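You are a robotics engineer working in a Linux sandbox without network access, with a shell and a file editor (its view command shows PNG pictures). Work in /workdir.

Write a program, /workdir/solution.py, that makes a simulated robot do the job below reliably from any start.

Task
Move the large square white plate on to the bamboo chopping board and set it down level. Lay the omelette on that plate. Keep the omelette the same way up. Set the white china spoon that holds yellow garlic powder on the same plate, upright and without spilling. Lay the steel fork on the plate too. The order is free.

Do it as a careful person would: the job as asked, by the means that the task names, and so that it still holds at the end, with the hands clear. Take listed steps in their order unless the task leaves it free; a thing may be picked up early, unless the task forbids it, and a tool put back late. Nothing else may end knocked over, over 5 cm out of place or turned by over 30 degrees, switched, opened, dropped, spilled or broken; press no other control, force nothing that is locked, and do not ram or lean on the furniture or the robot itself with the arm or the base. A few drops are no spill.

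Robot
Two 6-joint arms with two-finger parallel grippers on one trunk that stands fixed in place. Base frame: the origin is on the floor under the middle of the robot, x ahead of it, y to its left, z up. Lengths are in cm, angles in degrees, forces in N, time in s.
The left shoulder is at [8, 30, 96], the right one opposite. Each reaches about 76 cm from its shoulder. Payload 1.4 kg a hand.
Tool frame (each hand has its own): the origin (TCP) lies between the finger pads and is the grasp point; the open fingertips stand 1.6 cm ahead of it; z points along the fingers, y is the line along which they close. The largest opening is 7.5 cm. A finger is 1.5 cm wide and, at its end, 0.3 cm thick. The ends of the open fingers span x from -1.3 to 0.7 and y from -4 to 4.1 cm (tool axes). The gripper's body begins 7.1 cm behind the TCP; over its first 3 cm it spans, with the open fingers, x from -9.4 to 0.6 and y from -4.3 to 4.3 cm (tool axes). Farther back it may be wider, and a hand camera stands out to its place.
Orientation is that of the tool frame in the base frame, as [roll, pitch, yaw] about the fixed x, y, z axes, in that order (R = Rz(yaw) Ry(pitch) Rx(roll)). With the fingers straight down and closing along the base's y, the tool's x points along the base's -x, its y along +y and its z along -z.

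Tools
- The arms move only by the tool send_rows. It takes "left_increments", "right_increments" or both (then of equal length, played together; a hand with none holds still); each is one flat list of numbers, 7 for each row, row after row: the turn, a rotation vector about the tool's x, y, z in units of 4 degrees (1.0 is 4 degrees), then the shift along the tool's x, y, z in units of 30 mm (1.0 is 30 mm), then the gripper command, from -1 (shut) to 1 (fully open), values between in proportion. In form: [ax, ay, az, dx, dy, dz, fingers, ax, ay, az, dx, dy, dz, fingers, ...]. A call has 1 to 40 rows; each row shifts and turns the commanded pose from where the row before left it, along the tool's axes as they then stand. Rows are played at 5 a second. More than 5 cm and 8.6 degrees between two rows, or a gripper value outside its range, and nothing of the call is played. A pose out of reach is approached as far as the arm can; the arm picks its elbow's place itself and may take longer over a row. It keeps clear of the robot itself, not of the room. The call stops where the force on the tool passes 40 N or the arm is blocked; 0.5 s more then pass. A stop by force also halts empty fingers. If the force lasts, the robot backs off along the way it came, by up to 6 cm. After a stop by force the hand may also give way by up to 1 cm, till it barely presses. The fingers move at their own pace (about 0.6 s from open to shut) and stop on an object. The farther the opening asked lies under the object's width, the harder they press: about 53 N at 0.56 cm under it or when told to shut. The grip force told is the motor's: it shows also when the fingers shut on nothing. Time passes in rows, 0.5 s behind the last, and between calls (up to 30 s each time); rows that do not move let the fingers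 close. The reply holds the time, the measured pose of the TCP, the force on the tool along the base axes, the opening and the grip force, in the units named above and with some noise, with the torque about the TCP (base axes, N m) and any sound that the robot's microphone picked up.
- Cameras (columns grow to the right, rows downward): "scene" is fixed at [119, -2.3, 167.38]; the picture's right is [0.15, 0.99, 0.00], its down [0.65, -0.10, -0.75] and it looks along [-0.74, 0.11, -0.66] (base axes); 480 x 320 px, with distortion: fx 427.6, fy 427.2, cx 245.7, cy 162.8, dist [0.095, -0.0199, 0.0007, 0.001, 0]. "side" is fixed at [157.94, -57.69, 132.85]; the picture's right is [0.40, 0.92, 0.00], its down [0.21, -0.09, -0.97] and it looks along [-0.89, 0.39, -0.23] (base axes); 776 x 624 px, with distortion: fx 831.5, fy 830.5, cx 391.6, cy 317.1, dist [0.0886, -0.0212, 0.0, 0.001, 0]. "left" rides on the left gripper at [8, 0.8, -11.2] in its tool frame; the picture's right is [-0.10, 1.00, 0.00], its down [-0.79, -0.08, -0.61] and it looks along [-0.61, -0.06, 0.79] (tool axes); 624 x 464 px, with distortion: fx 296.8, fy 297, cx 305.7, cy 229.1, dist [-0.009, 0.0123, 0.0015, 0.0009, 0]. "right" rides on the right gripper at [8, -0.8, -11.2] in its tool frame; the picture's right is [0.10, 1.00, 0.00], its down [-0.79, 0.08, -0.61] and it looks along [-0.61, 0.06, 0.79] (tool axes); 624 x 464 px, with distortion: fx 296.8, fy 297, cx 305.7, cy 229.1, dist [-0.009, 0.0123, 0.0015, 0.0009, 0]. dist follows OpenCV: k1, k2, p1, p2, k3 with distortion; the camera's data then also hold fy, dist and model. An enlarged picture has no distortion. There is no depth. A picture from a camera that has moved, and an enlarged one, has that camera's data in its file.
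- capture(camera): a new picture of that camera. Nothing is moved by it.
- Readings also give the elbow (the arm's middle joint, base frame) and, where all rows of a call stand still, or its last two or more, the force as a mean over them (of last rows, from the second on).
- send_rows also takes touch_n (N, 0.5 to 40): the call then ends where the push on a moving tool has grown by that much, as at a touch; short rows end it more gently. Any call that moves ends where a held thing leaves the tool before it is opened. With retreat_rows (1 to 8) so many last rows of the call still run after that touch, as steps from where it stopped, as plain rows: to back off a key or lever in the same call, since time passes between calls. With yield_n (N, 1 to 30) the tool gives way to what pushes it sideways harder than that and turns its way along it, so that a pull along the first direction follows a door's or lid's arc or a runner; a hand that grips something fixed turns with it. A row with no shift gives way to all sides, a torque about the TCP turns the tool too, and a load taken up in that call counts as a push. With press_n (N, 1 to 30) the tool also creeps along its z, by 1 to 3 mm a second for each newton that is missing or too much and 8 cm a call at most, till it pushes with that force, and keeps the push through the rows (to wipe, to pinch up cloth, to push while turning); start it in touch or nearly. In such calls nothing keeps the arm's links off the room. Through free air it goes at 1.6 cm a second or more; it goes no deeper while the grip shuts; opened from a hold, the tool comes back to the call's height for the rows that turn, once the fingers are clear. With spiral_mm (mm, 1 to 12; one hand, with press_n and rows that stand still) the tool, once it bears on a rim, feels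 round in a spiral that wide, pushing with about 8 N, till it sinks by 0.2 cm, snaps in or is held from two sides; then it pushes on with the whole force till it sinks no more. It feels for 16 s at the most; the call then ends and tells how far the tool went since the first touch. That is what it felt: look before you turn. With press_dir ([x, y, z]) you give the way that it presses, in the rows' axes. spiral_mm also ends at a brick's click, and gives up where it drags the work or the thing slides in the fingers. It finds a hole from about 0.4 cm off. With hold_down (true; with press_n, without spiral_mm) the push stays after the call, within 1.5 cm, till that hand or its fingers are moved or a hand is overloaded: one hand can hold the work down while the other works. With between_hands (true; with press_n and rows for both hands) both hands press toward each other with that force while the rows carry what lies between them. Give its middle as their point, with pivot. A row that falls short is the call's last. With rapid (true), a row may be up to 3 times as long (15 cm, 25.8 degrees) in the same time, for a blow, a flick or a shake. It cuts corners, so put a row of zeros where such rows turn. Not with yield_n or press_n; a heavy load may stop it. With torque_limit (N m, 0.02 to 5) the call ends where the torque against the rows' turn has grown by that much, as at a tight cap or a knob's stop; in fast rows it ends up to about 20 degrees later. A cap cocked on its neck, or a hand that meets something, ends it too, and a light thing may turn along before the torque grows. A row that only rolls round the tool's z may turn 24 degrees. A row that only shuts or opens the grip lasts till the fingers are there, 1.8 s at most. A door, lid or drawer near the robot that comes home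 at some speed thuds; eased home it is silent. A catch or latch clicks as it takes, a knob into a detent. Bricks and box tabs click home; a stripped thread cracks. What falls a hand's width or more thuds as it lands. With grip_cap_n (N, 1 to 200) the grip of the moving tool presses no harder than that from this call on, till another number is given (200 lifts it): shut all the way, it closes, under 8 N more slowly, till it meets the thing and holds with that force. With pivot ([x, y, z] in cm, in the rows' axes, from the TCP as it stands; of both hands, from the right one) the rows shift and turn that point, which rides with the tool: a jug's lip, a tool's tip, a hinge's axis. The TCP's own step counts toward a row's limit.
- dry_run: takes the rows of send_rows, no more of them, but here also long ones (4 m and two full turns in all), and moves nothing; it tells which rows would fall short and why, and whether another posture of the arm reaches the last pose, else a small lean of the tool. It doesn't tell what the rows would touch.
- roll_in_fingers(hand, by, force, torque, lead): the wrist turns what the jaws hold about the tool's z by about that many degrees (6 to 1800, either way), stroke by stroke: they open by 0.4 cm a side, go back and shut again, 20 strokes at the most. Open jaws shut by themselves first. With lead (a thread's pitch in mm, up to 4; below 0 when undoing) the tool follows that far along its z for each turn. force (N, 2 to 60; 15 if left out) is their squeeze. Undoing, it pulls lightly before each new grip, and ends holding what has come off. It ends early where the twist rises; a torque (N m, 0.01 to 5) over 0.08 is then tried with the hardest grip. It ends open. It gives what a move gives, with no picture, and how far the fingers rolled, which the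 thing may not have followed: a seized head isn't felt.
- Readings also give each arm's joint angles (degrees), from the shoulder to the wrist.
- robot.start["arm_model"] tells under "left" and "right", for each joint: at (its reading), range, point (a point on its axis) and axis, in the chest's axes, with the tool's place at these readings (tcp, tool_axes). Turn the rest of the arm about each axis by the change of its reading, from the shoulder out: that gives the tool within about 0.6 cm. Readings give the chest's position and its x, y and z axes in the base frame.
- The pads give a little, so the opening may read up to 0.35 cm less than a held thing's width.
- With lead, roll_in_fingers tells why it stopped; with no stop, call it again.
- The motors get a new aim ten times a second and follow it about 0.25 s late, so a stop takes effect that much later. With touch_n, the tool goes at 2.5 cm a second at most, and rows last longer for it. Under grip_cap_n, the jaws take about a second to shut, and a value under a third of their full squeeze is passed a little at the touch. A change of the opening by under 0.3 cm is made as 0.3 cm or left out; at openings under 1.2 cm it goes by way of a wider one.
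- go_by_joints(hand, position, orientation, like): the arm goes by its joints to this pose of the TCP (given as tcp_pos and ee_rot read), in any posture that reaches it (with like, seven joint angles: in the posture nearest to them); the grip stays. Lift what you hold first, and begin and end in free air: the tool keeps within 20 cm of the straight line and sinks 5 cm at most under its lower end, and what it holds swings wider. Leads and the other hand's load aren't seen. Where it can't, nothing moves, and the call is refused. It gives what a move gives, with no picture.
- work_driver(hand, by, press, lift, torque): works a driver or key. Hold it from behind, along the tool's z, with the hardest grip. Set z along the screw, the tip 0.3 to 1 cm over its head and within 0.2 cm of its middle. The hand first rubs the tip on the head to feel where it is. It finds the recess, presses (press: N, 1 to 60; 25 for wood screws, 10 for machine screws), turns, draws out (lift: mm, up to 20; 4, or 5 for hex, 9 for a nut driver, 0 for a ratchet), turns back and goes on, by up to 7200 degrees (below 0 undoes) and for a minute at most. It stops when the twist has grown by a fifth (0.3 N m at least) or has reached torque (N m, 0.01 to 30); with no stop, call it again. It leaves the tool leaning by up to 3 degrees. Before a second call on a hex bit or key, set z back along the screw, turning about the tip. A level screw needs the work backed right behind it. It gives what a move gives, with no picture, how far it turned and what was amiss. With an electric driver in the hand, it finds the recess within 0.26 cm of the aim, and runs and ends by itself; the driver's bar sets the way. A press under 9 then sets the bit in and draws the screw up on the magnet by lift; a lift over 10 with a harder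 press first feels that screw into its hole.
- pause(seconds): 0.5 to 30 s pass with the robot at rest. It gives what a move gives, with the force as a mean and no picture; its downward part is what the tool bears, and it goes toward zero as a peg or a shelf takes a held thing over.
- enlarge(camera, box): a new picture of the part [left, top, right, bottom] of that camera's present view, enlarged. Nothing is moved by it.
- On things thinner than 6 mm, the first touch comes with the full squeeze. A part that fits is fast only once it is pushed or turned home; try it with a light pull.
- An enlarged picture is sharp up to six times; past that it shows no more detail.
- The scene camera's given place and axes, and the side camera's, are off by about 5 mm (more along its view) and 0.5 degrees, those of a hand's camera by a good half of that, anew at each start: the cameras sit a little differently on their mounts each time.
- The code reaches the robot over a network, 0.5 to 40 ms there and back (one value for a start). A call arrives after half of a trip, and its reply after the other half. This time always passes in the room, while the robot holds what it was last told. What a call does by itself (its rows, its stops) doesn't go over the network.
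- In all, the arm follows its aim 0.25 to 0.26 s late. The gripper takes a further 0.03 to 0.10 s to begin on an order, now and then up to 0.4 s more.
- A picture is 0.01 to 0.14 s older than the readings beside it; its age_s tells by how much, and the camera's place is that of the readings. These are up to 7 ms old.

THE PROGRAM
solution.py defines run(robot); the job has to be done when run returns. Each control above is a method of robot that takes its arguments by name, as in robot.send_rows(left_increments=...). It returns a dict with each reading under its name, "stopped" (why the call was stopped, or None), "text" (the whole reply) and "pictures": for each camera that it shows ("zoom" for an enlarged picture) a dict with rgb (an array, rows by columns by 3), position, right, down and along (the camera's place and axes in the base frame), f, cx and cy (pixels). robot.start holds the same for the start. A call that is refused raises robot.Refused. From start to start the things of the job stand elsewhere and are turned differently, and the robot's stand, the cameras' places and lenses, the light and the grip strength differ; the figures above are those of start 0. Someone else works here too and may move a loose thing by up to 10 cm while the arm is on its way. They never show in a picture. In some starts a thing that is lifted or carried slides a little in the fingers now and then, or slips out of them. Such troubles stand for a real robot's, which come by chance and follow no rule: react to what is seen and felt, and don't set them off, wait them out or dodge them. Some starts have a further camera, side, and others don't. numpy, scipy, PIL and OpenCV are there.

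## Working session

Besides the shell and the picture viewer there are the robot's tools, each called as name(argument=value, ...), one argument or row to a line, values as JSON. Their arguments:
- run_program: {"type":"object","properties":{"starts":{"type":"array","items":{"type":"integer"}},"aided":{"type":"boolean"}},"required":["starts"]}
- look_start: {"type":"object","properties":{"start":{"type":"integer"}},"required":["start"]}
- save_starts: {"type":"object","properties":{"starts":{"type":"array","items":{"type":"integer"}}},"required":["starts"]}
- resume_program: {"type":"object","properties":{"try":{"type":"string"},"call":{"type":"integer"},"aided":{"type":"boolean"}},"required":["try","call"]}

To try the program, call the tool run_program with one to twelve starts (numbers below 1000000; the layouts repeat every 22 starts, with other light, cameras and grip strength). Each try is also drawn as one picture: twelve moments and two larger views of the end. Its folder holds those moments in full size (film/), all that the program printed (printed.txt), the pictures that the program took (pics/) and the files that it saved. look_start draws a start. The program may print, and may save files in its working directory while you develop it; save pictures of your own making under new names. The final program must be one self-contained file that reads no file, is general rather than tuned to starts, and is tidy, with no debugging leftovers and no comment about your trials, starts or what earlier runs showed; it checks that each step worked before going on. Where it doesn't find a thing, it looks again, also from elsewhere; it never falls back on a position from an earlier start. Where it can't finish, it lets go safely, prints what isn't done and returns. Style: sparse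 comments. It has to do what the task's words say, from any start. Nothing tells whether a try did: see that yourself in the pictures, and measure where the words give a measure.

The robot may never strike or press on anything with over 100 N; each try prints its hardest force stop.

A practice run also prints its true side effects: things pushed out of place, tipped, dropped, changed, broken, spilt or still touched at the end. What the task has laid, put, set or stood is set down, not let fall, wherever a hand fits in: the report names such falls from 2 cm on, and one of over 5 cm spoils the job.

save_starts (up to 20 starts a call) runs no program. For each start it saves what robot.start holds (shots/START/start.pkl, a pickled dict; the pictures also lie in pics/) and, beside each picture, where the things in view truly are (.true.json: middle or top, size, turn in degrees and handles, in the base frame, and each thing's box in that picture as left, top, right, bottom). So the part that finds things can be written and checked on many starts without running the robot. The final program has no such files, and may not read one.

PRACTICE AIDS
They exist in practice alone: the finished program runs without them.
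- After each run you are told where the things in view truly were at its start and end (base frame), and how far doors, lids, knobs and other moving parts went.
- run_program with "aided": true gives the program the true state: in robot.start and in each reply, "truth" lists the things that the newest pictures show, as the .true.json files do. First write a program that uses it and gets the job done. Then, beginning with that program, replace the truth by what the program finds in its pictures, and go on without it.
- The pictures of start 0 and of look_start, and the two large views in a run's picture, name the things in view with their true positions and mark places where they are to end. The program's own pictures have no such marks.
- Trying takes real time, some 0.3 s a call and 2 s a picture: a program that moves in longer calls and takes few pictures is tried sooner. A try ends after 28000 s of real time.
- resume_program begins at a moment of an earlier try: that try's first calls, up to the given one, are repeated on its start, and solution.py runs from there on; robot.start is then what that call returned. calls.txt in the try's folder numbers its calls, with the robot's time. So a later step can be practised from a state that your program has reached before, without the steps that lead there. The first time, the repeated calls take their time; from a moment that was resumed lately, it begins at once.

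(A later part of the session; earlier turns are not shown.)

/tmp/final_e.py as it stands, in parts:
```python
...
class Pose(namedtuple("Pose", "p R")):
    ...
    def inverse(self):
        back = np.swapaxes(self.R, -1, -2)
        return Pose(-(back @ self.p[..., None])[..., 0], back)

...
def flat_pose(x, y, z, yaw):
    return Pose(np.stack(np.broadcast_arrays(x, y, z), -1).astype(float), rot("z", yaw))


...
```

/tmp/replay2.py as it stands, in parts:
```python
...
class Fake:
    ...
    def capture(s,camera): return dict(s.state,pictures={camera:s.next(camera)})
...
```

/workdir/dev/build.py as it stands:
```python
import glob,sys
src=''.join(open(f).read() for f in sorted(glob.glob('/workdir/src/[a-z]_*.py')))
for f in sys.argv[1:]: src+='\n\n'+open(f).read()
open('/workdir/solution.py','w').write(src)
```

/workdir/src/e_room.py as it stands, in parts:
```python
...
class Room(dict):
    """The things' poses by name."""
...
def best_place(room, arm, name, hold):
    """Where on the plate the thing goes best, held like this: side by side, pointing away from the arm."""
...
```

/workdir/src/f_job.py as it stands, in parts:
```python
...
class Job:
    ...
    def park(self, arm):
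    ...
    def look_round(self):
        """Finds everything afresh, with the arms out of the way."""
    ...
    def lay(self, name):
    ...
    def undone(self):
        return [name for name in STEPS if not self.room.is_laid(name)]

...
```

resume_program(
  try="062_start551",
  call=120,
  aided=true,
)

```text
start 551: the program crashed; ended at 250 s after 0 calls; force stops 0; side effects: none; picture: runs/070_start551/film.png
truly, at the start (base frame, cm): square dinner plate middle [55.0, -22.0, 93.1], turned -90.0 degrees; chopping board top [55.7, 0.5, 91.7], turned 0.0 degrees; omelette middle [51.5, 23.0, 91.0]; china garlic spoon middle [58.8, 29.0, 91.4], turned 113.0 degrees; fork middle [41.5, 28.7, 91.1], turned -78.0 degrees; kitchen scale middle [53.0, -22.0, 90.9], turned -90.0 degrees; top right island drawer middle [62.7, -28.0, 77.9], slid to 0.0 (shut 0.0, open 47.5); bamboo chopping board middle [54.0, 3.0, 90.9], turned 0.0 degrees; island cupboard door middle [42.9, 29.9, 51.0], turned to 0.0 degrees (shut 0.0, open 108.0); second right island drawer middle [62.7, -28.0, 63.5], slid to 0.0 (shut 0.0, open 47.5)
truly, at the end (base frame, cm): square dinner plate middle [54.1, 1.6, 93.0], turned -76.0 degrees; chopping board top [55.7, 0.5, 91.7], turned 0.0 degrees; omelette middle [51.1, -2.0, 93.6]; china garlic spoon middle [58.8, 29.0, 91.4], turned 113.0 degrees; fork middle [42.4, 26.4, 91.1], turned -75.0 degrees; kitchen scale tare button middle [44.4, -27.5, 91.9], slid to -0.0 (shut 0.0, open 0.2); kitchen scale middle [53.0, -22.0, 90.9], turned -90.0 degrees
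truly, parts that move: top right island drawer slides from 0 (shut) to 475 (open) mm: 0 at the start, 0 to 0 on the way, 0 at the end; island cupboard door turns from 0 (shut) to 108 (open) degrees: 0 at the start, 0 to 0 on the way, 0 at the end; second right island drawer slides from 0 (shut) to 475 (open) mm: 0 at the start, 0 to 0 on the way, 0 at the end; kitchen scale tare button slides from 0 (shut) to 2 (open) mm: -0 at the start, -0 to -0 on the way, -0 at the end

real 0
Traceback (most recent call last):
  File "solution.py", line 1659, in run
    with open('trace.txt','w',buffering=1) as f, contextlib.redirect_stdout(f): _run(robot)
                                                                                ~~~~^^^^^^^
  File "solution.py", line 1550, in run
    job, trouble = Job(robot), "out of tries"
                   ~~~^^^^^^^
  File "solution.py", line 1653, in init
    def init(self,robot): DEV['job']=self; _init(self,robot)
                                           ~~~~~^^^^^^^^^^^^
  File "solution.py", line 1109, in __init__
    self.arms = {hand: Arm(robot, hand) for hand in MOUNT}
                       ~~~^^^^^^^^^^^^^
  File "solution.py", line 653, in __init__
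    self.mount = self.reading.inverse() @ View(robot.start["pictures"][hand]).given
                                               ~~~~~~~~~~~~~~~~~~~~~~~^^^^^^
KeyError: 'left'
```

run_program(
  starts=[550,318],
  aided=true,
)

```text
start 550: the program ran to its end; ended at 308 s after 177 calls; force stops 0; side effects: none; picture: runs/071_start550/film.png
truly, at the start (base frame, cm): square dinner plate middle [50.0, -12.0, 93.1], turned -90.0 degrees; chopping board top [50.7, 10.5, 91.7], turned 0.0 degrees; omelette middle [46.5, 33.0, 91.0]; china garlic spoon middle [57.9, 30.4, 91.4], turned 100.0 degrees; fork middle [35.4, 42.6, 91.1], turned 83.0 degrees; bamboo chopping board middle [49.0, 13.0, 90.9], turned 0.0 degrees; kitchen scale tare button middle [39.4, -17.5, 91.9], slid to -0.0 (shut 0.0, open 0.2); kitchen scale middle [48.0, -12.0, 90.9], turned -90.0 degrees
truly, at the end (base frame, cm): square dinner plate middle [49.3, 12.0, 93.0], turned -90.0 degrees; chopping board top [50.7, 10.5, 91.7], turned 0.0 degrees; omelette middle [46.8, 8.3, 93.6]; china garlic spoon middle [52.6, 16.4, 93.9], turned 174.0 degrees; fork middle [49.9, 12.7, 94.2], turned -23.0 degrees; kitchen scale tare button middle [39.4, -17.5, 91.9], slid to -0.0 (shut 0.0, open 0.2); bamboo chopping board middle [49.0, 13.0, 90.9], turned 0.0 degrees
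truly, parts that move: kitchen scale tare button slides from 0 (shut) to 2 (open) mm: -0 at the start, -0 to -0 on the way, -0 at the end; top right island drawer slides from 0 (shut) to 475 (open) mm: 0 at the start, 0 to 0 on the way, 0 at the end; second right island drawer slides from 0 (shut) to 475 (open) mm: 0 at the start, 0 to 0 on the way, 0 at the end; island cupboard door turns from 0 (shut) to 108 (open) degrees: 0 at the start, 0 to 0 on the way, 0 at the end

real 609

start 318: the program ran to its end; ended at 539 s after 245 calls; force stops 0; side effects: none; picture: runs/071_start318/film.png
truly, at the start (base frame, cm): square dinner plate middle [50.0, -12.0, 93.1], turned -90.0 degrees; chopping board top [50.7, 10.5, 91.7], turned 0.0 degrees; omelette middle [46.5, 33.0, 91.0]; china garlic spoon middle [55.0, 39.7, 91.4], turned 38.0 degrees; fork middle [37.5, 43.9, 91.1], turned 83.0 degrees; bamboo chopping board middle [49.0, 13.0, 90.9], turned 0.0 degrees; kitchen scale tare button middle [39.4, -17.5, 91.9], slid to -0.0 (shut 0.0, open 0.2); kitchen scale middle [48.0, -12.0, 90.9], turned -90.0 degrees
truly, at the end (base frame, cm): square dinner plate middle [49.2, 11.5, 93.0], turned -90.0 degrees; chopping board top [50.7, 10.5, 91.7], turned 0.0 degrees; omelette middle [48.4, 7.3, 93.5]; china garlic spoon middle [48.7, 16.8, 93.9], turned -22.0 degrees; fork middle [48.6, 12.9, 94.1], turned -21.0 degrees; bamboo chopping board middle [49.0, 13.0, 90.9], turned 0.0 degrees
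truly, parts that move: kitchen scale tare button slides from 0 (shut) to 2 (open) mm: -0 at the start, -0 to -0 on the way, -0 at the end; top right island drawer slides from 0 (shut) to 475 (open) mm: 0 at the start, 0 to 0 on the way, 0 at the end; second right island drawer slides from 0 (shut) to 475 (open) mm: 0 at the start, 0 to 0 on the way, 0 at the end; island cupboard door turns from 0 (shut) to 108 (open) degrees: 0 at the start, 0 to 0 on the way, 0 at the end

real 1040
```

```bash
cd /workdir && for r in 071_start318 071_start550; do echo == $r; grep -E "find (plate|spoon|fork)|!!|next_thing" runs/$r/trace.txt | sed -E 's/ +/ /g' | cut -c1-105 | awk '!/find fork/ || /score (-|0\.[01])/' | head -$([ $r = 071_start318 ] && echo 52 || echo 14); done; cat > dev/shim.py <<'E'
_run_s=run
def run(robot):
    pics=robot.start.setdefault('pictures',{})
    for c in('scene','left','right'):
        if c not in pics: pics[c]=robot.capture(camera=c)['pictures'][c]
    _run_s(robot)
E
python3 dev/build.py dev/tp.py dev/trace.py dev/shim.py
```

```text
== 071_start318
#5 find plate 1v (50.10 -9.50 91.80 y4) score -0.15 off [0.1 2.5 0. ] 4
#31 find plate 3v (51.05 -8.75 91.80 y8) score -0.03 off [1.05 3.25 0. ] 8
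#42 find plate 6v (51.20 -11.45 91.80 y0) score 0.05 off [1.2 0.55 0. ] 0
#43 find plate 4v (51.15 -11.10 91.80 y-1) score 0.05 off [1.15 0.9 0. ] -1
#47 find fork 3v (38.68 44.32 90.03 y83) score 0.14 off [-0.07 -0.06 0.03] 0
#48 find fork 1v (38.68 44.32 90.03 y83) score 0.10 off [-0.07 -0.06 0.03] 0
#49 find spoon 3v (37.16 6.08 91.75 y-86) score -0.05 off [-20.51 -35.21 1.75] -124
#61 find fork 4v (38.88 44.36 90.03 y82) score 0.16 off [ 0.13 -0.02 0.03] -1
#61 find spoon 6v (57.72 41.32 90.00 y40) score 0.20 off [0.05 0.03 0. ] 2
#62 find spoon 4v (57.72 41.32 90.00 y40) score 0.18 off [0.05 0.03 0. ] 2
#67 find plate 1v (51.25 -11.30 91.80 y0) score 0.03 off [-0.03 0.22 0. ] -0
#72 find plate 1v (51.25 -11.30 91.80 y0) score 0.07 off [-0.03 0.22 0. ] -0
#86 find plate 1v (50.51 11.98 91.80 y0) score 0.48 off [0.04 0. 0.1 ] -0
#88 find fork 1v (38.72 44.28 90.03 y84) score 0.15 off [-0.03 -0.1 0.03] 1
#90 find spoon 1v (57.56 41.32 90.00 y40) score -0.03 off [-0.11 0.03 0. ] 2
#93 find spoon 3v (37.08 6.00 91.75 y-85) score 0.05 off [-20.59 -35.29 1.75] -123
#105 find spoon 6v (57.88 41.40 90.00 y40) score 0.21 off [0.21 0.11 0. ] 2
#106 find spoon 4v (57.80 41.40 90.00 y40) score 0.20 off [0.13 0.11 0. ] 2
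#106 next_thing . -> omelette
#110 find spoon 2v (57.72 41.40 90.00 y42) score 0.23 off [0.05 0.11 0. ] 4
#124 find plate 2v (50.51 11.98 91.80 y0) score 0.37 off [0.04 0. 0.1 ] -0
#133 find plate 1v (50.51 11.98 91.80 y0) score 0.47 off [0.04 0. 0.1 ] -0
#135 find fork 1v (38.72 44.28 90.03 y84) score 0.17 off [-0.03 -0.1 0.03] 1
#137 find spoon 1v (57.56 41.32 90.00 y40) score -0.07 off [-0.11 0.03 0. ] 2
#140 find spoon 3v (37.04 6.00 91.75 y-86) score 0.05 off [-20.63 -35.29 1.75] -124
#152 find spoon 6v (57.60 41.48 90.00 y46) score -0.00 off [-0.07 0.19 0. ] 8
#152 next_thing . -> fork
#171 find plate 2v (50.41 11.98 91.80 y-1) score 0.26 off [-0.06 0. 0.1 ] -1
#171 find fork 2v (50.03 13.58 96.70 y-22) score 0.19 off [ 0.06 -0.1 0.2 ] -1
#180 find plate 1v (50.51 11.98 91.80 y0) score 0.46 off [0.04 0. 0.1 ] -0
#182 find fork 1v (49.96 13.45 93.03 y-20) score 0.18 off [0.09 0.06 0.93] 1
#186 find spoon 3v (37.08 6.00 91.75 y-85) score 0.05 off [-20.59 -35.29 1.75] -123
#198 find spoon 6v (57.72 41.32 90.00 y40) score 0.20 off [0.05 0.03 0. ] 2
#199 find spoon 4v (57.72 41.32 90.00 y40) score 0.19 off [0.05 0.03 0. ] 2
#199 next_thing . -> spoon
#203 find spoon 2v (58.12 41.48 90.00 y38) score 0.44 off [0.45 0.19 0. ] 0
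#207 find spoon 2v (58.12 41.48 90.00 y38) score 0.44 off [0.45 0.19 0. ] 0
#212 find spoon 2v (58.12 41.16 90.00 y37) score 0.32 off [ 0.33 -0.01 0. ] -0
#216 find plate 2v (50.41 11.98 91.80 y-1) score 0.24 off [-0.06 0. 0.1 ] -1
#216 find spoon 2v (51.70 16.96 95.24 y-22) score 0.29 off [ 0.06 -0.28 -0.06] -1
#225 find plate 1v (50.51 11.98 91.80 y0) score 0.47 off [0.04 0. 0.1 ] -0
#227 find fork 1v (49.96 13.61 93.22 y-20) score 0.17 off [0.09 0.22 1.12] 1
#229 find spoon 1v (51.65 16.98 92.80 y-19) score 0.05 off [0.02 0.37 0.4 ] 3
#232 find spoon 3v (37.08 6.00 91.75 y-85) score 0.05 off [-14.55 -10.61 -0.65] -63
#244 find spoon 6v (51.64 16.92 92.80 y-19) score 0.19 off [0.01 0.31 0.4 ] 3
#245 find spoon 4v (51.68 16.92 92.80 y-19) score 0.20 off [0.05 0.31 0.4 ] 3
#245 next_thing .
== 071_start550
#5 find plate 1v (50.50 -9.00 91.80 y19) score 0.04 off [0.5 3. 0. ] 19
#29 find plate 1v (50.90 -11.55 91.80 y-1) score 0.19 off [0.9 0.45 0. ] -1
#32 find plate 3v (50.90 -11.50 91.80 y-1) score 0.19 off [0.9 0.5 0. ] -1
#33 find plate 1v (51.00 -11.50 91.80 y0) score 0.19 off [1. 0.5 0. ] 0
#44 find plate 6v (51.00 -11.50 91.80 y0) score 0.17 off [1. 0.5 0. ] 0
#45 find plate 4v (51.00 -11.50 91.80 y0) score 0.16 off [1. 0.5 0. ] 0
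#51 find spoon 3v (58.80 32.68 90.00 y98) score 0.37 off [0.09 0.07 0. ] -2
#52 find spoon 1v (58.80 32.68 90.00 y98) score 0.38 off [0.09 0.07 0. ] -2
#57 find plate 1v (51.00 -11.30 91.80 y0) score 0.32 off [0.07 0.23 0. ] 0
#61 find plate 1v (51.00 -11.30 91.80 y0) score 0.34 off [0.07 0.23 0. ] 0
#74 find plate 1v (50.38 12.48 91.80 y0) score 0.62 off [0.05 0. 0.1 ] 0
#78 find spoon 1v (58.80 32.76 90.00 y98) score 0.45 off [0.09 0.15 0. ] -2
#78 next_thing . -> omelette
#83 find spoon 2v (58.80 32.68 90.00 y98) score 0.42 off [0.09 0.07 0. ] -2
```

resume_program(
  try="062_start551",
  call=120,
  aided=true,
)

```text
start 551: the program ran to its end; ended at 256 s after 21 calls; force stops 0; side effects: none; picture: runs/072_start551/film.png
truly, at the start (base frame, cm): square dinner plate middle [55.0, -22.0, 93.1], turned -90.0 degrees; chopping board top [55.7, 0.5, 91.7], turned 0.0 degrees; omelette middle [51.5, 23.0, 91.0]; china garlic spoon middle [58.8, 29.0, 91.4], turned 113.0 degrees; fork middle [41.5, 28.7, 91.1], turned -78.0 degrees; kitchen scale middle [53.0, -22.0, 90.9], turned -90.0 degrees; top right island drawer middle [62.7, -28.0, 77.9], slid to 0.0 (shut 0.0, open 47.5); bamboo chopping board middle [54.0, 3.0, 90.9], turned 0.0 degrees; island cupboard door middle [42.9, 29.9, 51.0], turned to 0.0 degrees (shut 0.0, open 108.0); second right island drawer middle [62.7, -28.0, 63.5], slid to 0.0 (shut 0.0, open 47.5)
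truly, at the end (base frame, cm): square dinner plate middle [54.1, 1.6, 93.0], turned -76.0 degrees; chopping board top [55.7, 0.5, 91.7], turned 0.0 degrees; omelette middle [51.1, -2.0, 93.6]; china garlic spoon middle [58.8, 29.0, 91.4], turned 113.0 degrees; fork middle [42.4, 26.4, 91.1], turned -75.0 degrees; kitchen scale tare button middle [44.4, -27.5, 91.9], slid to -0.0 (shut 0.0, open 0.2); kitchen scale middle [53.0, -22.0, 90.9], turned -90.0 degrees
truly, parts that move: top right island drawer slides from 0 (shut) to 475 (open) mm: 0 at the start, 0 to 0 on the way, 0 at the end; island cupboard door turns from 0 (shut) to 108 (open) degrees: 0 at the start, 0 to 0 on the way, 0 at the end; second right island drawer slides from 0 (shut) to 475 (open) mm: 0 at the start, 0 to 0 on the way, 0 at the end; kitchen scale tare button slides from 0 (shut) to 2 (open) mm: -0 at the start, -0 to -0 on the way, -0 at the end
vey . !! Lost the board is not to be seen
#17 survey . !! Lost the board is not to be seen
#18 survey . !! Lost the board is not to be seen
Not done: the plate is not on the board; the omelette is not on the plate; the fork is not on the plate; the g
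real 25
```

```bash
cd /workdir && cat > /tmp/probe551.py <<'E'
def _go(robot):
    job=Job(robot); arm=job.left
    arm.errors.x=np.array([-0.34,0.98,0.92,0.4,-2.42,-1.76,0.52,-0.47,-0.12,0.09,-1.92,-0.27,-0.13,0.22,0.21,-0.45,0.05]); arm.calibrated=True
    arm.gap=0.0; job.plate_lifted=True
    job.room=Room(board=flat_pose(54.1,2.8,90,0),plate=flat_pose(54.38,1.28,91.8,15),scale=flat_pose(55.15,-22.2,90,0),omelette=flat_pose(51.7,-2.44,92.97,-21),spoon=flat_pose(58.4,30.2,90,112))
    job.at_work=arm,'fork'; job.hold=flat_pose(42.5,26.0,91.35,-74).inverse()@arm.pose
    job.pick_up=lambda name: best_place(job.room,arm,name,job.hold)[1]
    job.lay('fork'); job.park(arm); job.look_round(); print('!! undone',job.undone())
_run=_go
E
python3 dev/build.py dev/tp.py dev/trace.py /tmp/probe551.py dev/shim.py
```

```text
(no output)
```

resume_program(
  try="062_start551",
  call=144,
  aided=true,
)

```text
start 551: the program ran to its end; ended at 343 s after 21 calls; force stops 0; side effects: none; picture: runs/073_start551/film.png
truly, at the start (base frame, cm): square dinner plate middle [55.0, -22.0, 93.1], turned -90.0 degrees; chopping board top [55.7, 0.5, 91.7], turned 0.0 degrees; omelette middle [51.5, 23.0, 91.0]; china garlic spoon middle [58.8, 29.0, 91.4], turned 113.0 degrees; fork middle [41.5, 28.7, 91.1], turned -78.0 degrees; kitchen scale middle [53.0, -22.0, 90.9], turned -90.0 degrees; top right island drawer middle [62.7, -28.0, 77.9], slid to 0.0 (shut 0.0, open 47.5); bamboo chopping board middle [54.0, 3.0, 90.9], turned 0.0 degrees; island cupboard door middle [42.9, 29.9, 51.0], turned to 0.0 degrees (shut 0.0, open 108.0); second right island drawer middle [62.7, -28.0, 63.5], slid to 0.0 (shut 0.0, open 47.5)
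truly, at the end (base frame, cm): square dinner plate middle [54.1, 1.6, 93.0], turned -76.0 degrees; chopping board top [55.7, 0.5, 91.7], turned 0.0 degrees; omelette middle [51.1, -2.0, 93.6]; china garlic spoon middle [58.8, 29.0, 91.4], turned 113.0 degrees; fork middle [53.6, 2.5, 94.0], turned -29.0 degrees; kitchen scale tare button middle [44.4, -27.5, 91.9], slid to -0.0 (shut 0.0, open 0.2); kitchen scale middle [53.0, -22.0, 90.9], turned -90.0 degrees
truly, parts that move: top right island drawer slides from 0 (shut) to 475 (open) mm: 0 at the start, 0 to 0 on the way, 0 at the end; island cupboard door turns from 0 (shut) to 108 (open) degrees: 0 at the start, 0 to 0 on the way, 0 at the end; second right island drawer slides from 0 (shut) to 475 (open) mm: 0 at the start, 0 to 0 on the way, 0 at the end; kitchen scale tare button slides from 0 (shut) to 2 (open) mm: -0 at the start, -0 to -0 on the way, -0 at the end
!! undone ['spoon']
real 73
```

```bash
cd /workdir && r=$(ls runs | tail -1); sed -E 's/ bias \[[^]]*\]//; s/ +/ /g' runs/$r/trace.txt | cut -c1-120 | head -40
```

```text
 TRUE #1 fork [42.3, 26.3, 95.2] yaw -74.0 tilt 3
#1 glide miss [0.02 0.12 0.25] [-0. -0.3 0.3] z=95.87 F=[-0.4, 0.0, -2.2] o=0.6
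 TRUE #2 fork [54.4, 2.1, 98.0] yaw -31.0 tilt 11
#4 find plate 2v (53.98 1.68 91.80 y15) score 0.23 off [-0.22 0.28 0.1 ] 1
#4 plate_has_moved . . 1.50 -> False
#4 find fork 2v (55.39 1.42 97.16 y-32) score 0.29 off [ 0.89 -0.48 2.06] -1
#4 look_at_hold (-0.75 0.15 1.79 y-178)
 TRUE #5 fork [53.6, 2.5, 97.1] yaw -30.0 tilt 13
#5 glide miss [-0.1 -0.05 -0.83] [ 0.8 1. -0. ] z=98.13 F=[7.2, -3.1, 2.0] o=0.57
 TRUE #6 fork [53.7, 2.4, 94.9] yaw -30.0 tilt 12
#6 glide miss [ 0.15 0.25 -0.11] [0.1 0.1 0.5] z=96.02 F=[5.9, -3.7, 0.8] o=0.57
 TRUE #7 fork [53.7, 2.4, 94.8] yaw -30.0 tilt 11
#7 glide miss [0.05 0.09 0.4 ] [-0.1 -0.4 0.3] z=95.84 F=[5.6, -3.6, 2.6] o=0.57
 TRUE #8 fork [53.7, 2.4, 94.4] yaw -30.0 tilt 8
#8 lower miss [0.02 0.09 0.07] [-0.1 -0.4 0.3] z=95.50 F=[7.2, -3.5, 1.6] o=0.57
 TRUE #9 fork [53.6, 2.5, 94.0] yaw -29.0 tilt 5
#9 grip (1.7000000000000002,) o=1.66 f=0.0 z=95.42
#10 glide miss [ 0.08 -0.18 1.14] [-0.8 -1.5 -0.1] z=99.16 F=[-6.2, 3.4, -3.8] o=1.66
#11 glide miss [ 0.23 -0.33 0.26] [-0.4 -0.9 -0.1] z=101.21 F=[4.6, -2.0, 0.4] o=1.66
#11 lay . fork
#13 travel miss [-0.11 -0.13 -0.19] [-0.2 -1.4 0.5] z=104.81 F=[2.3, -0.6, 2.5] o=1.66
#14 find plate 1v (54.08 1.68 91.80 y15) score 0.63 off [-0.12 0.28 0.1 ] 1
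#15 board_is_there . -> .
#16 find fork 1v (53.84 2.35 93.27 y-29) score 0.32 off [0.14 0.05 1.07] -0
#17 find omelette 1v (51.34 -2.20 92.95 y-21) score 0.61 off [ 0.14 -0. 0.15] -3
#18 find spoon 1v (58.16 30.76 90.00 y114) score 0.46 off [-0.04 0.3 0. ] 1
#18 look_round .
!! undone ['spoon']
```

```bash
cd /workdir && python3 dev/build.py && cp solution.py /tmp/final_f.py && cp -r src /tmp/src_073 && ls runs/062_start559/pics/*.png | xargs -n1 basename | sed 's/.png//' | tr '\n' ' '; cat dev/hands.py; python3 dev/hands.py runs/062_start559
```

```text
000_left 000_right 000_scene 000_side 006_zoom 007_zoom 012_left 016_left 020_left 024_left 028_left 031_left 032_zoom 036_zoom 037_zoom 038_zoom 039_zoom 040_zoom 041_zoom 043_zoom 044_zoom 051_zoom 056_zoom 064_zoom 074_zoom 075_zoom 076_zoom 077_zoom 078_zoom 083_left 084_zoom 088_left 089_zoom 095_left 096_zoom 101_left 102_zoom 115_zoom 116_zoom 117_zoom 118_zoom 120_zoom 125_left 126_zoom 130_left 131_zoom 136_left 137_zoom 143_left 144_zoom 154_zoom 155_zoom 156_zoom 157_zoom 158_zoom 163_left 164_zoom 167_left 168_zoom 173_left 174_zoom 183_zoom 184_zoom 185_zoom 186_zoom 187_zoom 188_zoom 189_zoom 190_zoom 195_left 196_zoom 199_left 200_zoom 204_left 205_zoom 209_left 210_zoom 219_zoom 220_zoom 221_zoom 222_zoom 224_zoom # hands.py RUNDIR... : the left hand's pictures after calibration
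import glob,sys
from PIL import Image, ImageDraw
W,H,N=178,132,9
rows=[]
for r in sys.argv[1:]:
    fs=sorted(glob.glob(f'/workdir/runs/{r}/pics/*_left.png'))[7:]
    rows+=[fs[k:k+N] for k in range(0,len(fs),N)]
M=Image.new('RGB',(W*N,H*len(rows)))
for j,row in enumerate(rows):
    for k,f in enumerate(row):
        im=Image.open(f).convert('RGB'); im.thumbnail((W,H)); ImageDraw.Draw(im).text((4,4),f.split('/')[-3][9:]+' '+f.split('/')[-1][:3],fill='red')
        M.paste(im,(k*W,j*H))
M.save('/tmp/seq.png')Traceback (most recent call last):
    fh = fp.fileno()
         ^^^^^^^^^
AttributeError: '_idat' object has no attribute 'fileno'

During handling of the above exception, another exception occurred:

Traceback (most recent call last):
  File "/workdir/dev/hands.py", line 14, in <module>
    M.save('/tmp/seq.png')
    ~~~~~~^^^^^^^^^^^^^^^^
ValueError: cannot write empty image
```

View /tmp/seq.png

```bash
cd /workdir && cmp solution.py /tmp/final_f.py && echo same && wc -l solution.py && ls runs | tail -20
```

```text
same
1562 solution.py
062_start552
062_start553
062_start554
062_start555
062_start556
062_start557
062_start558
062_start559
062_start560
064_start551
065_start551
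066_start551
067_start551
068_start551
069_start551
070_start551
071_start318
071_start550
072_start551
073_start551
```

```bash
cd /workdir && python3 dev/hands.py 062_start559 2>&1 | tail -5
```

```text
(no output)
```

View /tmp/seq.png

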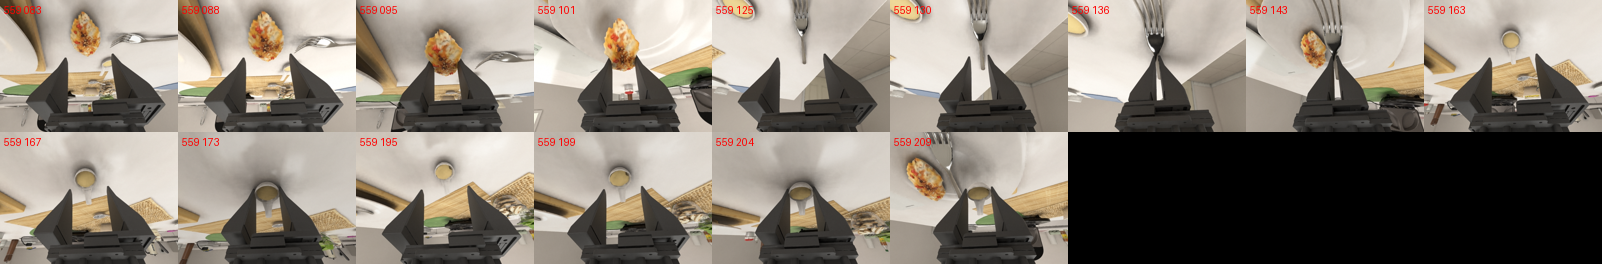

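```bash
cd /workdir && cat runs/062_start559/printed.txt | head -20; sed -n 130,175p runs/062_start559/calls.txt | cut -c1-220
```

```text
130 266.4 s enlarge
131 267.0 s enlarge
132 269.8 s send_rows
133 270.5 s dry_run
134 274.2 s send_rows
135 274.3 s capture
136 274.3 s enlarge
137 277.6 s send_rows
138 279.2 s send_rows
139 279.2 s capture
140 279.3 s enlarge
141 283.4 s send_rows
142 284.8 s send_rows
143 288.1 s send_rows
144 288.1 s capture
145 288.2 s enlarge
146 292.4 s send_rows
147 293.9 s send_rows
148 296.1 s send_rows
149 297.9 s send_rows
150 299.4 s send_rows
151 299.4 s dry_run
152 303.2 s send_rows
153 303.2 s enlarge
154 303.8 s enlarge
155 303.9 s enlarge
156 307.5 s enlarge
157 308.0 s enlarge
158 308.1 s enlarge
159 308.1 s enlarge
160 313.4 s enlarge
161 316.7 s send_rows
162 318.4 s dry_run
163 322.1 s send_rows
164 322.1 s capture
165 322.2 s enlarge
166 325.4 s send_rows
167 326.9 s send_rows
168 326.9 s capture
169 327.0 s enlarge
170 331.1 s send_rows
171 332.4 s send_rows
172 335.6 s send_rows
173 335.6 s capture
174 335.7 s enlarge
175 338.6 s send_rows
```

run_program(
  starts=[561,562,563,564,565,566,567,568,569,570,571],
)

```text
start 561: the program ran to its end; ended at 293 s after 160 calls; force stops 0; side effects: none; picture: runs/074_start561/film.png
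truly, at the start (base frame, cm): square dinner plate middle [50.0, -12.0, 93.1], turned -90.0 degrees; chopping board top [50.7, 10.5, 91.7], turned 0.0 degrees; omelette middle [46.5, 33.0, 91.0]; china garlic spoon middle [54.3, 29.4, 91.4], turned -143.0 degrees; fork middle [39.8, 44.7, 91.1], turned 51.0 degrees; bamboo chopping board middle [49.0, 13.0, 90.9], turned 0.0 degrees; kitchen scale tare button middle [39.4, -17.5, 91.9], slid to -0.0 (shut 0.0, open 0.2); kitchen scale middle [48.0, -12.0, 90.9], turned -90.0 degrees
truly, at the end (base frame, cm): square dinner plate middle [49.3, 11.9, 93.0], turned -90.0 degrees; chopping board top [50.7, 10.5, 91.7], turned 0.0 degrees; omelette middle [46.7, 8.1, 93.6]; china garlic spoon middle [51.4, 15.6, 93.9], turned 152.0 degrees; fork middle [49.5, 12.3, 94.1], turned -25.0 degrees; bamboo chopping board middle [49.0, 13.0, 90.9], turned 0.0 degrees; kitchen scale middle [48.0, -12.0, 90.9], turned -90.0 degrees
truly, parts that move: kitchen scale tare button slides from 0 (shut) to 2 (open) mm: -0 at the start, -0 to -0 on the way, -0 at the end; top right island drawer slides from 0 (shut) to 475 (open) mm: 0 at the start, 0 to 0 on the way, 0 at the end; second right island drawer slides from 0 (shut) to 475 (open) mm: 0 at the start, 0 to 0 on the way, 0 at the end; island cupboard door turns from 0 (shut) to 108 (open) degrees: 0 at the start, 0 to 0 on the way, 0 at the end

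start 562: the program ran to its end; ended at 520 s after 252 calls; force stops 0; side effects: none; picture: runs/074_start562/film.png
truly, at the start (base frame, cm): square dinner plate middle [50.0, -22.0, 93.1], turned -90.0 degrees; chopping board top [50.7, 0.5, 91.7], turned 0.0 degrees; omelette middle [46.5, 23.0, 91.0]; china garlic spoon middle [56.9, 20.2, 91.4], turned -170.0 degrees; fork middle [43.2, 34.4, 91.1], turned 64.0 degrees; kitchen scale tare button middle [39.4, -27.5, 91.9], slid to -0.0 (shut 0.0, open 0.2); bamboo chopping board middle [49.0, 3.0, 90.9], turned 0.0 degrees; kitchen scale middle [48.0, -22.0, 90.9], turned -90.0 degrees
truly, at the end (base frame, cm): square dinner plate middle [48.9, 1.6, 93.0], turned -90.0 degrees; chopping board top [50.7, 0.5, 91.7], turned 0.0 degrees; omelette middle [45.9, -1.2, 93.6]; china garlic spoon middle [52.8, 4.7, 93.9], turned 148.0 degrees; fork middle [49.4, 3.1, 94.1], turned -35.0 degrees; kitchen scale tare button middle [39.4, -27.5, 91.9], slid to -0.0 (shut 0.0, open 0.2); kitchen scale middle [48.0, -22.0, 90.9], turned -90.0 degrees
truly, parts that move: kitchen scale tare button slides from 0 (shut) to 2 (open) mm: -0 at the start, -0 to -0 on the way, -0 at the end; top right island drawer slides from 0 (shut) to 475 (open) mm: 0 at the start, 0 to 0 on the way, 0 at the end; second right island drawer slides from 0 (shut) to 475 (open) mm: 0 at the start, 0 to 0 on the way, 0 at the end; island cupboard door turns from 0 (shut) to 108 (open) degrees: 0 at the start, 0 to 0 on the way, 0 at the end

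start 563: the program ran to its end; ended at 301 s after 161 calls; force stops 0; side effects: none; picture: runs/074_start563/film.png
truly, at the start (base frame, cm): square dinner plate middle [50.0, -12.0, 93.1], turned -90.0 degrees; chopping board top [50.7, 10.5, 91.7], turned 0.0 degrees; omelette middle [46.5, 33.0, 91.0]; china garlic spoon middle [50.6, 43.3, 91.4], turned -153.0 degrees; fork middle [37.2, 40.0, 91.1], turned -97.0 degrees; bamboo chopping board middle [49.0, 13.0, 90.9], turned 0.0 degrees; kitchen scale tare button middle [39.4, -17.5, 91.9], slid to -0.0 (shut 0.0, open 0.2); kitchen scale middle [48.0, -12.0, 90.9], turned -90.0 degrees
truly, at the end (base frame, cm): square dinner plate middle [49.7, 11.8, 93.0], turned -90.0 degrees; chopping board top [50.7, 10.5, 91.7], turned 0.0 degrees; omelette middle [48.8, 7.0, 93.6]; china garlic spoon middle [52.6, 14.9, 93.9], turned 157.0 degrees; fork middle [50.2, 11.8, 94.1], turned 159.0 degrees; kitchen scale tare button middle [39.4, -17.5, 91.9], slid to -0.0 (shut 0.0, open 0.2); bamboo chopping board middle [49.0, 13.0, 90.9], turned 0.0 degrees; kitchen scale middle [48.0, -12.0, 90.9], turned -90.0 degrees
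truly, parts that move: kitchen scale tare button slides from 0 (shut) to 2 (open) mm: -0 at the start, -0 to -0 on the way, -0 at the end; top right island drawer slides from 0 (shut) to 475 (open) mm: 0 at the start, 0 to 0 on the way, 0 at the end; second right island drawer slides from 0 (shut) to 475 (open) mm: 0 at the start, 0 to 0 on the way, 0 at the end; island cupboard door turns from 0 (shut) to 108 (open) degrees: 0 at the start, 0 to 0 on the way, 0 at the end

start 564: the program ran to its end; ended at 291 s after 160 calls; force stops 0; side effects: none; picture: runs/074_start564/film.png
truly, at the start (base frame, cm): square dinner plate middle [50.0, -12.0, 93.1], turned -90.0 degrees; chopping board top [50.7, 10.5, 91.7], turned 0.0 degrees; omelette middle [46.5, 33.0, 91.0]; china garlic spoon middle [54.7, 43.5, 91.4], turned -128.0 degrees; fork middle [39.5, 36.7, 91.1], turned 61.0 degrees; bamboo chopping board middle [49.0, 13.0, 90.9], turned 0.0 degrees; kitchen scale tare button middle [39.4, -17.5, 91.9], slid to -0.0 (shut 0.0, open 0.2); kitchen scale middle [48.0, -12.0, 90.9], turned -90.0 degrees
truly, at the end (base frame, cm): square dinner plate middle [49.0, 11.4, 93.0], turned -90.0 degrees; chopping board top [50.7, 10.5, 91.7], turned 0.0 degrees; omelette middle [48.0, 6.8, 93.6]; china garlic spoon middle [52.2, 14.8, 93.9], turned 156.0 degrees; fork middle [48.6, 12.1, 94.0], turned -25.0 degrees; kitchen scale tare button middle [39.4, -17.5, 91.9], slid to -0.0 (shut 0.0, open 0.2); bamboo chopping board middle [49.0, 13.0, 90.9], turned 0.0 degrees; kitchen scale middle [48.0, -12.0, 90.9], turned -90.0 degrees
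truly, parts that move: kitchen scale tare button slides from 0 (shut) to 2 (open) mm: -0 at the start, -0 to -0 on the way, -0 at the end; top right island drawer slides from 0 (shut) to 475 (open) mm: 0 at the start, 0 to 0 on the way, 0 at the end; second right island drawer slides from 0 (shut) to 475 (open) mm: 0 at the start, 0 to 0 on the way, 0 at the end; island cupboard door turns from 0 (shut) to 108 (open) degrees: 0 at the start, 0 to 0 on the way, 0 at the end

start 565: the program ran to its end; ended at 327 s after 169 calls; force stops 0; side effects: none; picture: runs/074_start565/film.png
truly, at the start (base frame, cm): square dinner plate middle [50.0, -12.0, 93.1], turned -90.0 degrees; chopping board top [50.7, 10.5, 91.7], turned 0.0 degrees; omelette middle [46.5, 33.0, 91.0]; china garlic spoon middle [56.9, 41.3, 91.4], turned 45.0 degrees; fork middle [41.1, 46.8, 91.1], turned 69.0 degrees; bamboo chopping board middle [49.0, 13.0, 90.9], turned 0.0 degrees; kitchen scale tare button middle [39.4, -17.5, 91.9], slid to -0.0 (shut 0.0, open 0.2); kitchen scale middle [48.0, -12.0, 90.9], turned -90.0 degrees
truly, at the end (base frame, cm): square dinner plate middle [49.2, 11.6, 93.0], turned -90.0 degrees; chopping board top [50.7, 10.5, 91.7], turned 0.0 degrees; omelette middle [46.6, 8.0, 93.6]; china garlic spoon middle [50.1, 16.8, 93.9], turned -14.0 degrees; fork middle [49.9, 12.4, 94.2], turned -23.0 degrees; kitchen scale tare button middle [39.4, -17.5, 91.9], slid to -0.0 (shut 0.0, open 0.2); bamboo chopping board middle [49.0, 13.0, 90.9], turned 0.0 degrees
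truly, parts that move: kitchen scale tare button slides from 0 (shut) to 2 (open) mm: -0 at the start, -0 to -0 on the way, -0 at the end; top right island drawer slides from 0 (shut) to 475 (open) mm: 0 at the start, 0 to 0 on the way, 0 at the end; second right island drawer slides from 0 (shut) to 475 (open) mm: 0 at the start, 0 to 0 on the way, 0 at the end; island cupboard door turns from 0 (shut) to 108 (open) degrees: 0 at the start, 0 to 0 on the way, 0 at the end

start 566: the program ran to its end; ended at 293 s after 161 calls; force stops 0; side effects: none; picture: runs/074_start566/film.png
truly, at the start (base frame, cm): square dinner plate middle [50.0, -12.0, 93.1], turned -90.0 degrees; chopping board top [50.7, 10.5, 91.7], turned 0.0 degrees; omelette middle [46.5, 33.0, 91.0]; china garlic spoon middle [57.2, 42.0, 91.4], turned -117.0 degrees; fork middle [43.0, 48.3, 91.1], turned -107.0 degrees; bamboo chopping board middle [49.0, 13.0, 90.9], turned 0.0 degrees; kitchen scale tare button middle [39.4, -17.5, 91.9], slid to -0.0 (shut 0.0, open 0.2); kitchen scale middle [48.0, -12.0, 90.9], turned -90.0 degrees
truly, at the end (base frame, cm): square dinner plate middle [50.1, 11.0, 93.0], turned -93.0 degrees; chopping board top [50.7, 10.5, 91.7], turned 0.0 degrees; omelette middle [48.7, 6.4, 93.6]; china garlic spoon middle [53.0, 14.3, 93.9], turned 154.0 degrees; fork middle [51.0, 10.9, 94.0], turned 154.0 degrees; kitchen scale tare button middle [39.4, -17.5, 91.9], slid to -0.0 (shut 0.0, open 0.2); bamboo chopping board middle [49.0, 13.0, 90.9], turned 0.0 degrees
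truly, parts that move: kitchen scale tare button slides from 0 (shut) to 2 (open) mm: -0 at the start, -0 to -0 on the way, -0 at the end; top right island drawer slides from 0 (shut) to 475 (open) mm: 0 at the start, 0 to 0 on the way, 0 at the end; second right island drawer slides from 0 (shut) to 475 (open) mm: 0 at the start, 0 to 0 on the way, 0 at the end

start 567: the program ran to its end; ended at 305 s after 165 calls; force stops 0; side effects: none; picture: runs/074_start567/film.png
truly, at the start (base frame, cm): square dinner plate middle [55.0, -7.0, 93.1], turned -90.0 degrees; chopping board top [55.7, 15.5, 91.7], turned 0.0 degrees; omelette middle [51.5, 38.0, 91.0]; china garlic spoon middle [56.2, 46.8, 91.4], turned -156.0 degrees; fork middle [42.8, 50.3, 91.1], turned -95.0 degrees; kitchen scale tare button middle [44.4, -12.5, 91.9], slid to -0.0 (shut 0.0, open 0.2); bamboo chopping board middle [54.0, 18.0, 90.9], turned 0.0 degrees; kitchen scale middle [53.0, -7.0, 90.9], turned -90.0 degrees; top right island drawer middle [62.7, -13.0, 77.9], slid to 0.0 (shut 0.0, open 47.5); island cupboard door middle [42.9, 44.9, 51.0], turned to 0.0 degrees (shut 0.0, open 108.0); second right island drawer middle [62.7, -13.0, 63.5], slid to 0.0 (shut 0.0, open 47.5)
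truly, at the end (base frame, cm): square dinner plate middle [54.3, 16.8, 93.0], turned -90.0 degrees; chopping board top [55.7, 15.5, 91.7], turned 0.0 degrees; omelette middle [52.5, 12.7, 93.5]; china garlic spoon middle [57.0, 20.9, 93.9], turned 164.0 degrees; fork middle [54.8, 17.0, 94.1], turned 165.0 degrees; bamboo chopping board middle [54.0, 18.0, 90.9], turned 0.0 degrees; kitchen scale tare button middle [44.4, -12.5, 91.9], slid to -0.0 (shut 0.0, open 0.2)
truly, parts that move: kitchen scale tare button slides from 0 (shut) to 2 (open) mm: -0 at the start, -0 to -0 on the way, -0 at the end; top right island drawer slides from 0 (shut) to 475 (open) mm: 0 at the start, 0 to 0 on the way, 0 at the end; island cupboard door turns from 0 (shut) to 108 (open) degrees: 0 at the start, 0 to 0 on the way, 0 at the end; second right island drawer slides from 0 (shut) to 475 (open) mm: 0 at the start, 0 to 0 on the way, 0 at the end

start 568: the program ran to its end; ended at 299 s after 162 calls; force stops 0; side effects: none; picture: runs/074_start568/film.png
truly, at the start (base frame, cm): square dinner plate middle [50.0, -12.0, 93.1], turned -90.0 degrees; chopping board top [50.7, 10.5, 91.7], turned 0.0 degrees; omelette middle [46.5, 33.0, 91.0]; china garlic spoon middle [58.0, 32.1, 91.4], turned -93.0 degrees; fork middle [37.9, 46.8, 91.1], turned -90.0 degrees; bamboo chopping board middle [49.0, 13.0, 90.9], turned 0.0 degrees; kitchen scale tare button middle [39.4, -17.5, 91.9], slid to -0.0 (shut 0.0, open 0.2); kitchen scale middle [48.0, -12.0, 90.9], turned -90.0 degrees
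truly, at the end (base frame, cm): square dinner plate middle [49.2, 11.9, 93.0], turned -89.0 degrees; chopping board top [50.7, 10.5, 91.7], turned 0.0 degrees; omelette middle [46.7, 7.9, 93.6]; china garlic spoon middle [52.1, 15.2, 93.9], turned 158.0 degrees; fork middle [49.8, 11.9, 94.0], turned 159.0 degrees; kitchen scale tare button middle [39.4, -17.5, 91.9], slid to -0.0 (shut 0.0, open 0.2); bamboo chopping board middle [49.0, 13.0, 90.9], turned 0.0 degrees; kitchen scale middle [48.0, -12.0, 90.9], turned -90.0 degrees
truly, parts that move: kitchen scale tare button slides from 0 (shut) to 2 (open) mm: -0 at the start, -0 to -0 on the way, -0 at the end; top right island drawer slides from 0 (shut) to 475 (open) mm: 0 at the start, 0 to 0 on the way, 0 at the end; second right island drawer slides from 0 (shut) to 475 (open) mm: 0 at the start, 0 to 0 on the way, 0 at the end; island cupboard door turns from 0 (shut) to 108 (open) degrees: 0 at the start, 0 to 0 on the way, 0 at the end

start 569: the program ran to its end; ended at 347 s after 188 calls; force stops 0; side effects: none; picture: runs/074_start569/film.png
truly, at the start (base frame, cm): square dinner plate middle [50.0, -12.0, 93.1], turned -90.0 degrees; chopping board top [50.7, 10.5, 91.7], turned 0.0 degrees; omelette middle [46.5, 33.0, 91.0]; china garlic spoon middle [54.8, 28.7, 91.4], turned 168.0 degrees; fork middle [43.4, 39.2, 91.1], turned -180.0 degrees; bamboo chopping board middle [49.0, 13.0, 90.9], turned 0.0 degrees; kitchen scale tare button middle [39.4, -17.5, 91.9], slid to -0.0 (shut 0.0, open 0.2); kitchen scale middle [48.0, -12.0, 90.9], turned -90.0 degrees
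truly, at the end (base frame, cm): square dinner plate middle [49.7, 11.5, 93.0], turned -91.0 degrees; chopping board top [50.7, 10.5, 91.7], turned 0.0 degrees; omelette middle [48.9, 7.1, 93.5]; china garlic spoon middle [52.9, 15.5, 93.9], turned 158.0 degrees; fork middle [50.0, 12.4, 94.1], turned 157.0 degrees; bamboo chopping board middle [49.0, 13.0, 90.9], turned 0.0 degrees
truly, parts that move: kitchen scale tare button slides from 0 (shut) to 2 (open) mm: -0 at the start, -0 to -0 on the way, -0 at the end; top right island drawer slides from 0 (shut) to 475 (open) mm: 0 at the start, 0 to 0 on the way, 0 at the end; second right island drawer slides from 0 (shut) to 475 (open) mm: 0 at the start, 0 to 0 on the way, 0 at the end; island cupboard door turns from 0 (shut) to 108 (open) degrees: 0 at the start, 0 to 0 on the way, 0 at the end

start 570: the program ran to its end; ended at 297 s after 164 calls; force stops 0; side effects: none; picture: runs/074_start570/film.png
truly, at the start (base frame, cm): square dinner plate middle [50.0, -12.0, 93.1], turned -90.0 degrees; chopping board top [50.7, 10.5, 91.7], turned 0.0 degrees; omelette middle [46.5, 33.0, 91.0]; china garlic spoon middle [56.3, 32.0, 91.4], turned -147.0 degrees; fork middle [44.8, 45.5, 91.1], turned 12.0 degrees; bamboo chopping board middle [49.0, 13.0, 90.9], turned 0.0 degrees; kitchen scale tare button middle [39.4, -17.5, 91.9], slid to -0.0 (shut 0.0, open 0.2); kitchen scale middle [48.0, -12.0, 90.9], turned -90.0 degrees
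truly, at the end (base frame, cm): square dinner plate middle [49.6, 11.3, 93.0], turned -89.0 degrees; chopping board top [50.7, 10.5, 91.7], turned 0.0 degrees; omelette middle [49.4, 6.7, 93.6]; china garlic spoon middle [53.0, 15.1, 93.9], turned 160.0 degrees; fork middle [49.4, 11.9, 94.1], turned -21.0 degrees; kitchen scale tare button middle [39.4, -17.5, 91.9], slid to -0.0 (shut 0.0, open 0.2); bamboo chopping board middle [49.0, 13.0, 90.9], turned 0.0 degrees
truly, parts that move: kitchen scale tare button slides from 0 (shut) to 2 (open) mm: -0 at the start, -0 to -0 on the way, -0 at the end; top right island drawer slides from 0 (shut) to 475 (open) mm: 0 at the start, 0 to 0 on the way, 0 at the end; second right island drawer slides from 0 (shut) to 475 (open) mm: 0 at the start, 0 to 0 on the way, 0 at the end; island cupboard door turns from 0 (shut) to 108 (open) degrees: 0 at the start, 0 to 0 on the way, 0 at the end

start 571: the program ran to its end; ended at 336 s after 170 calls; force stops 0; side effects: none; picture: runs/074_start571/film.png
truly, at the start (base frame, cm): square dinner plate middle [50.0, -17.0, 93.1], turned -90.0 degrees; chopping board top [50.7, 5.5, 91.7], turned 0.0 degrees; omelette middle [46.5, 28.0, 91.0]; china garlic spoon middle [57.0, 29.9, 91.4], turned -90.0 degrees; fork middle [38.0, 32.0, 91.1], turned -90.0 degrees; kitchen scale tare button middle [39.4, -22.5, 91.9], slid to -0.0 (shut 0.0, open 0.2); bamboo chopping board middle [49.0, 8.0, 90.9], turned 0.0 degrees; kitchen scale middle [48.0, -17.0, 90.9], turned -90.0 degrees
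truly, at the end (base frame, cm): square dinner plate middle [49.1, 6.6, 93.0], turned -90.0 degrees; chopping board top [50.7, 5.5, 91.7], turned 0.0 degrees; omelette middle [46.4, 3.1, 93.6]; china garlic spoon middle [50.5, 10.5, 93.9], turned -13.0 degrees; fork middle [49.1, 7.5, 94.1], turned -29.0 degrees; kitchen scale tare button middle [39.4, -22.5, 91.9], slid to -0.0 (shut 0.0, open 0.2); bamboo chopping board middle [49.0, 8.0, 90.9], turned 0.0 degrees; kitchen scale middle [48.0, -17.0, 90.9], turned -90.0 degrees
truly, parts that move: kitchen scale tare button slides from 0 (shut) to 2 (open) mm: -0 at the start, -0 to -0 on the way, -0 at the end; top right island drawer slides from 0 (shut) to 475 (open) mm: 0 at the start, 0 to 0 on the way, 0 at the end; second right island drawer slides from 0 (shut) to 475 (open) mm: 0 at the start, 0 to 0 on the way, 0 at the end; island cupboard door turns from 0 (shut) to 108 (open) degrees: 0 at the start, 0 to 0 on the way, 0 at the end
```

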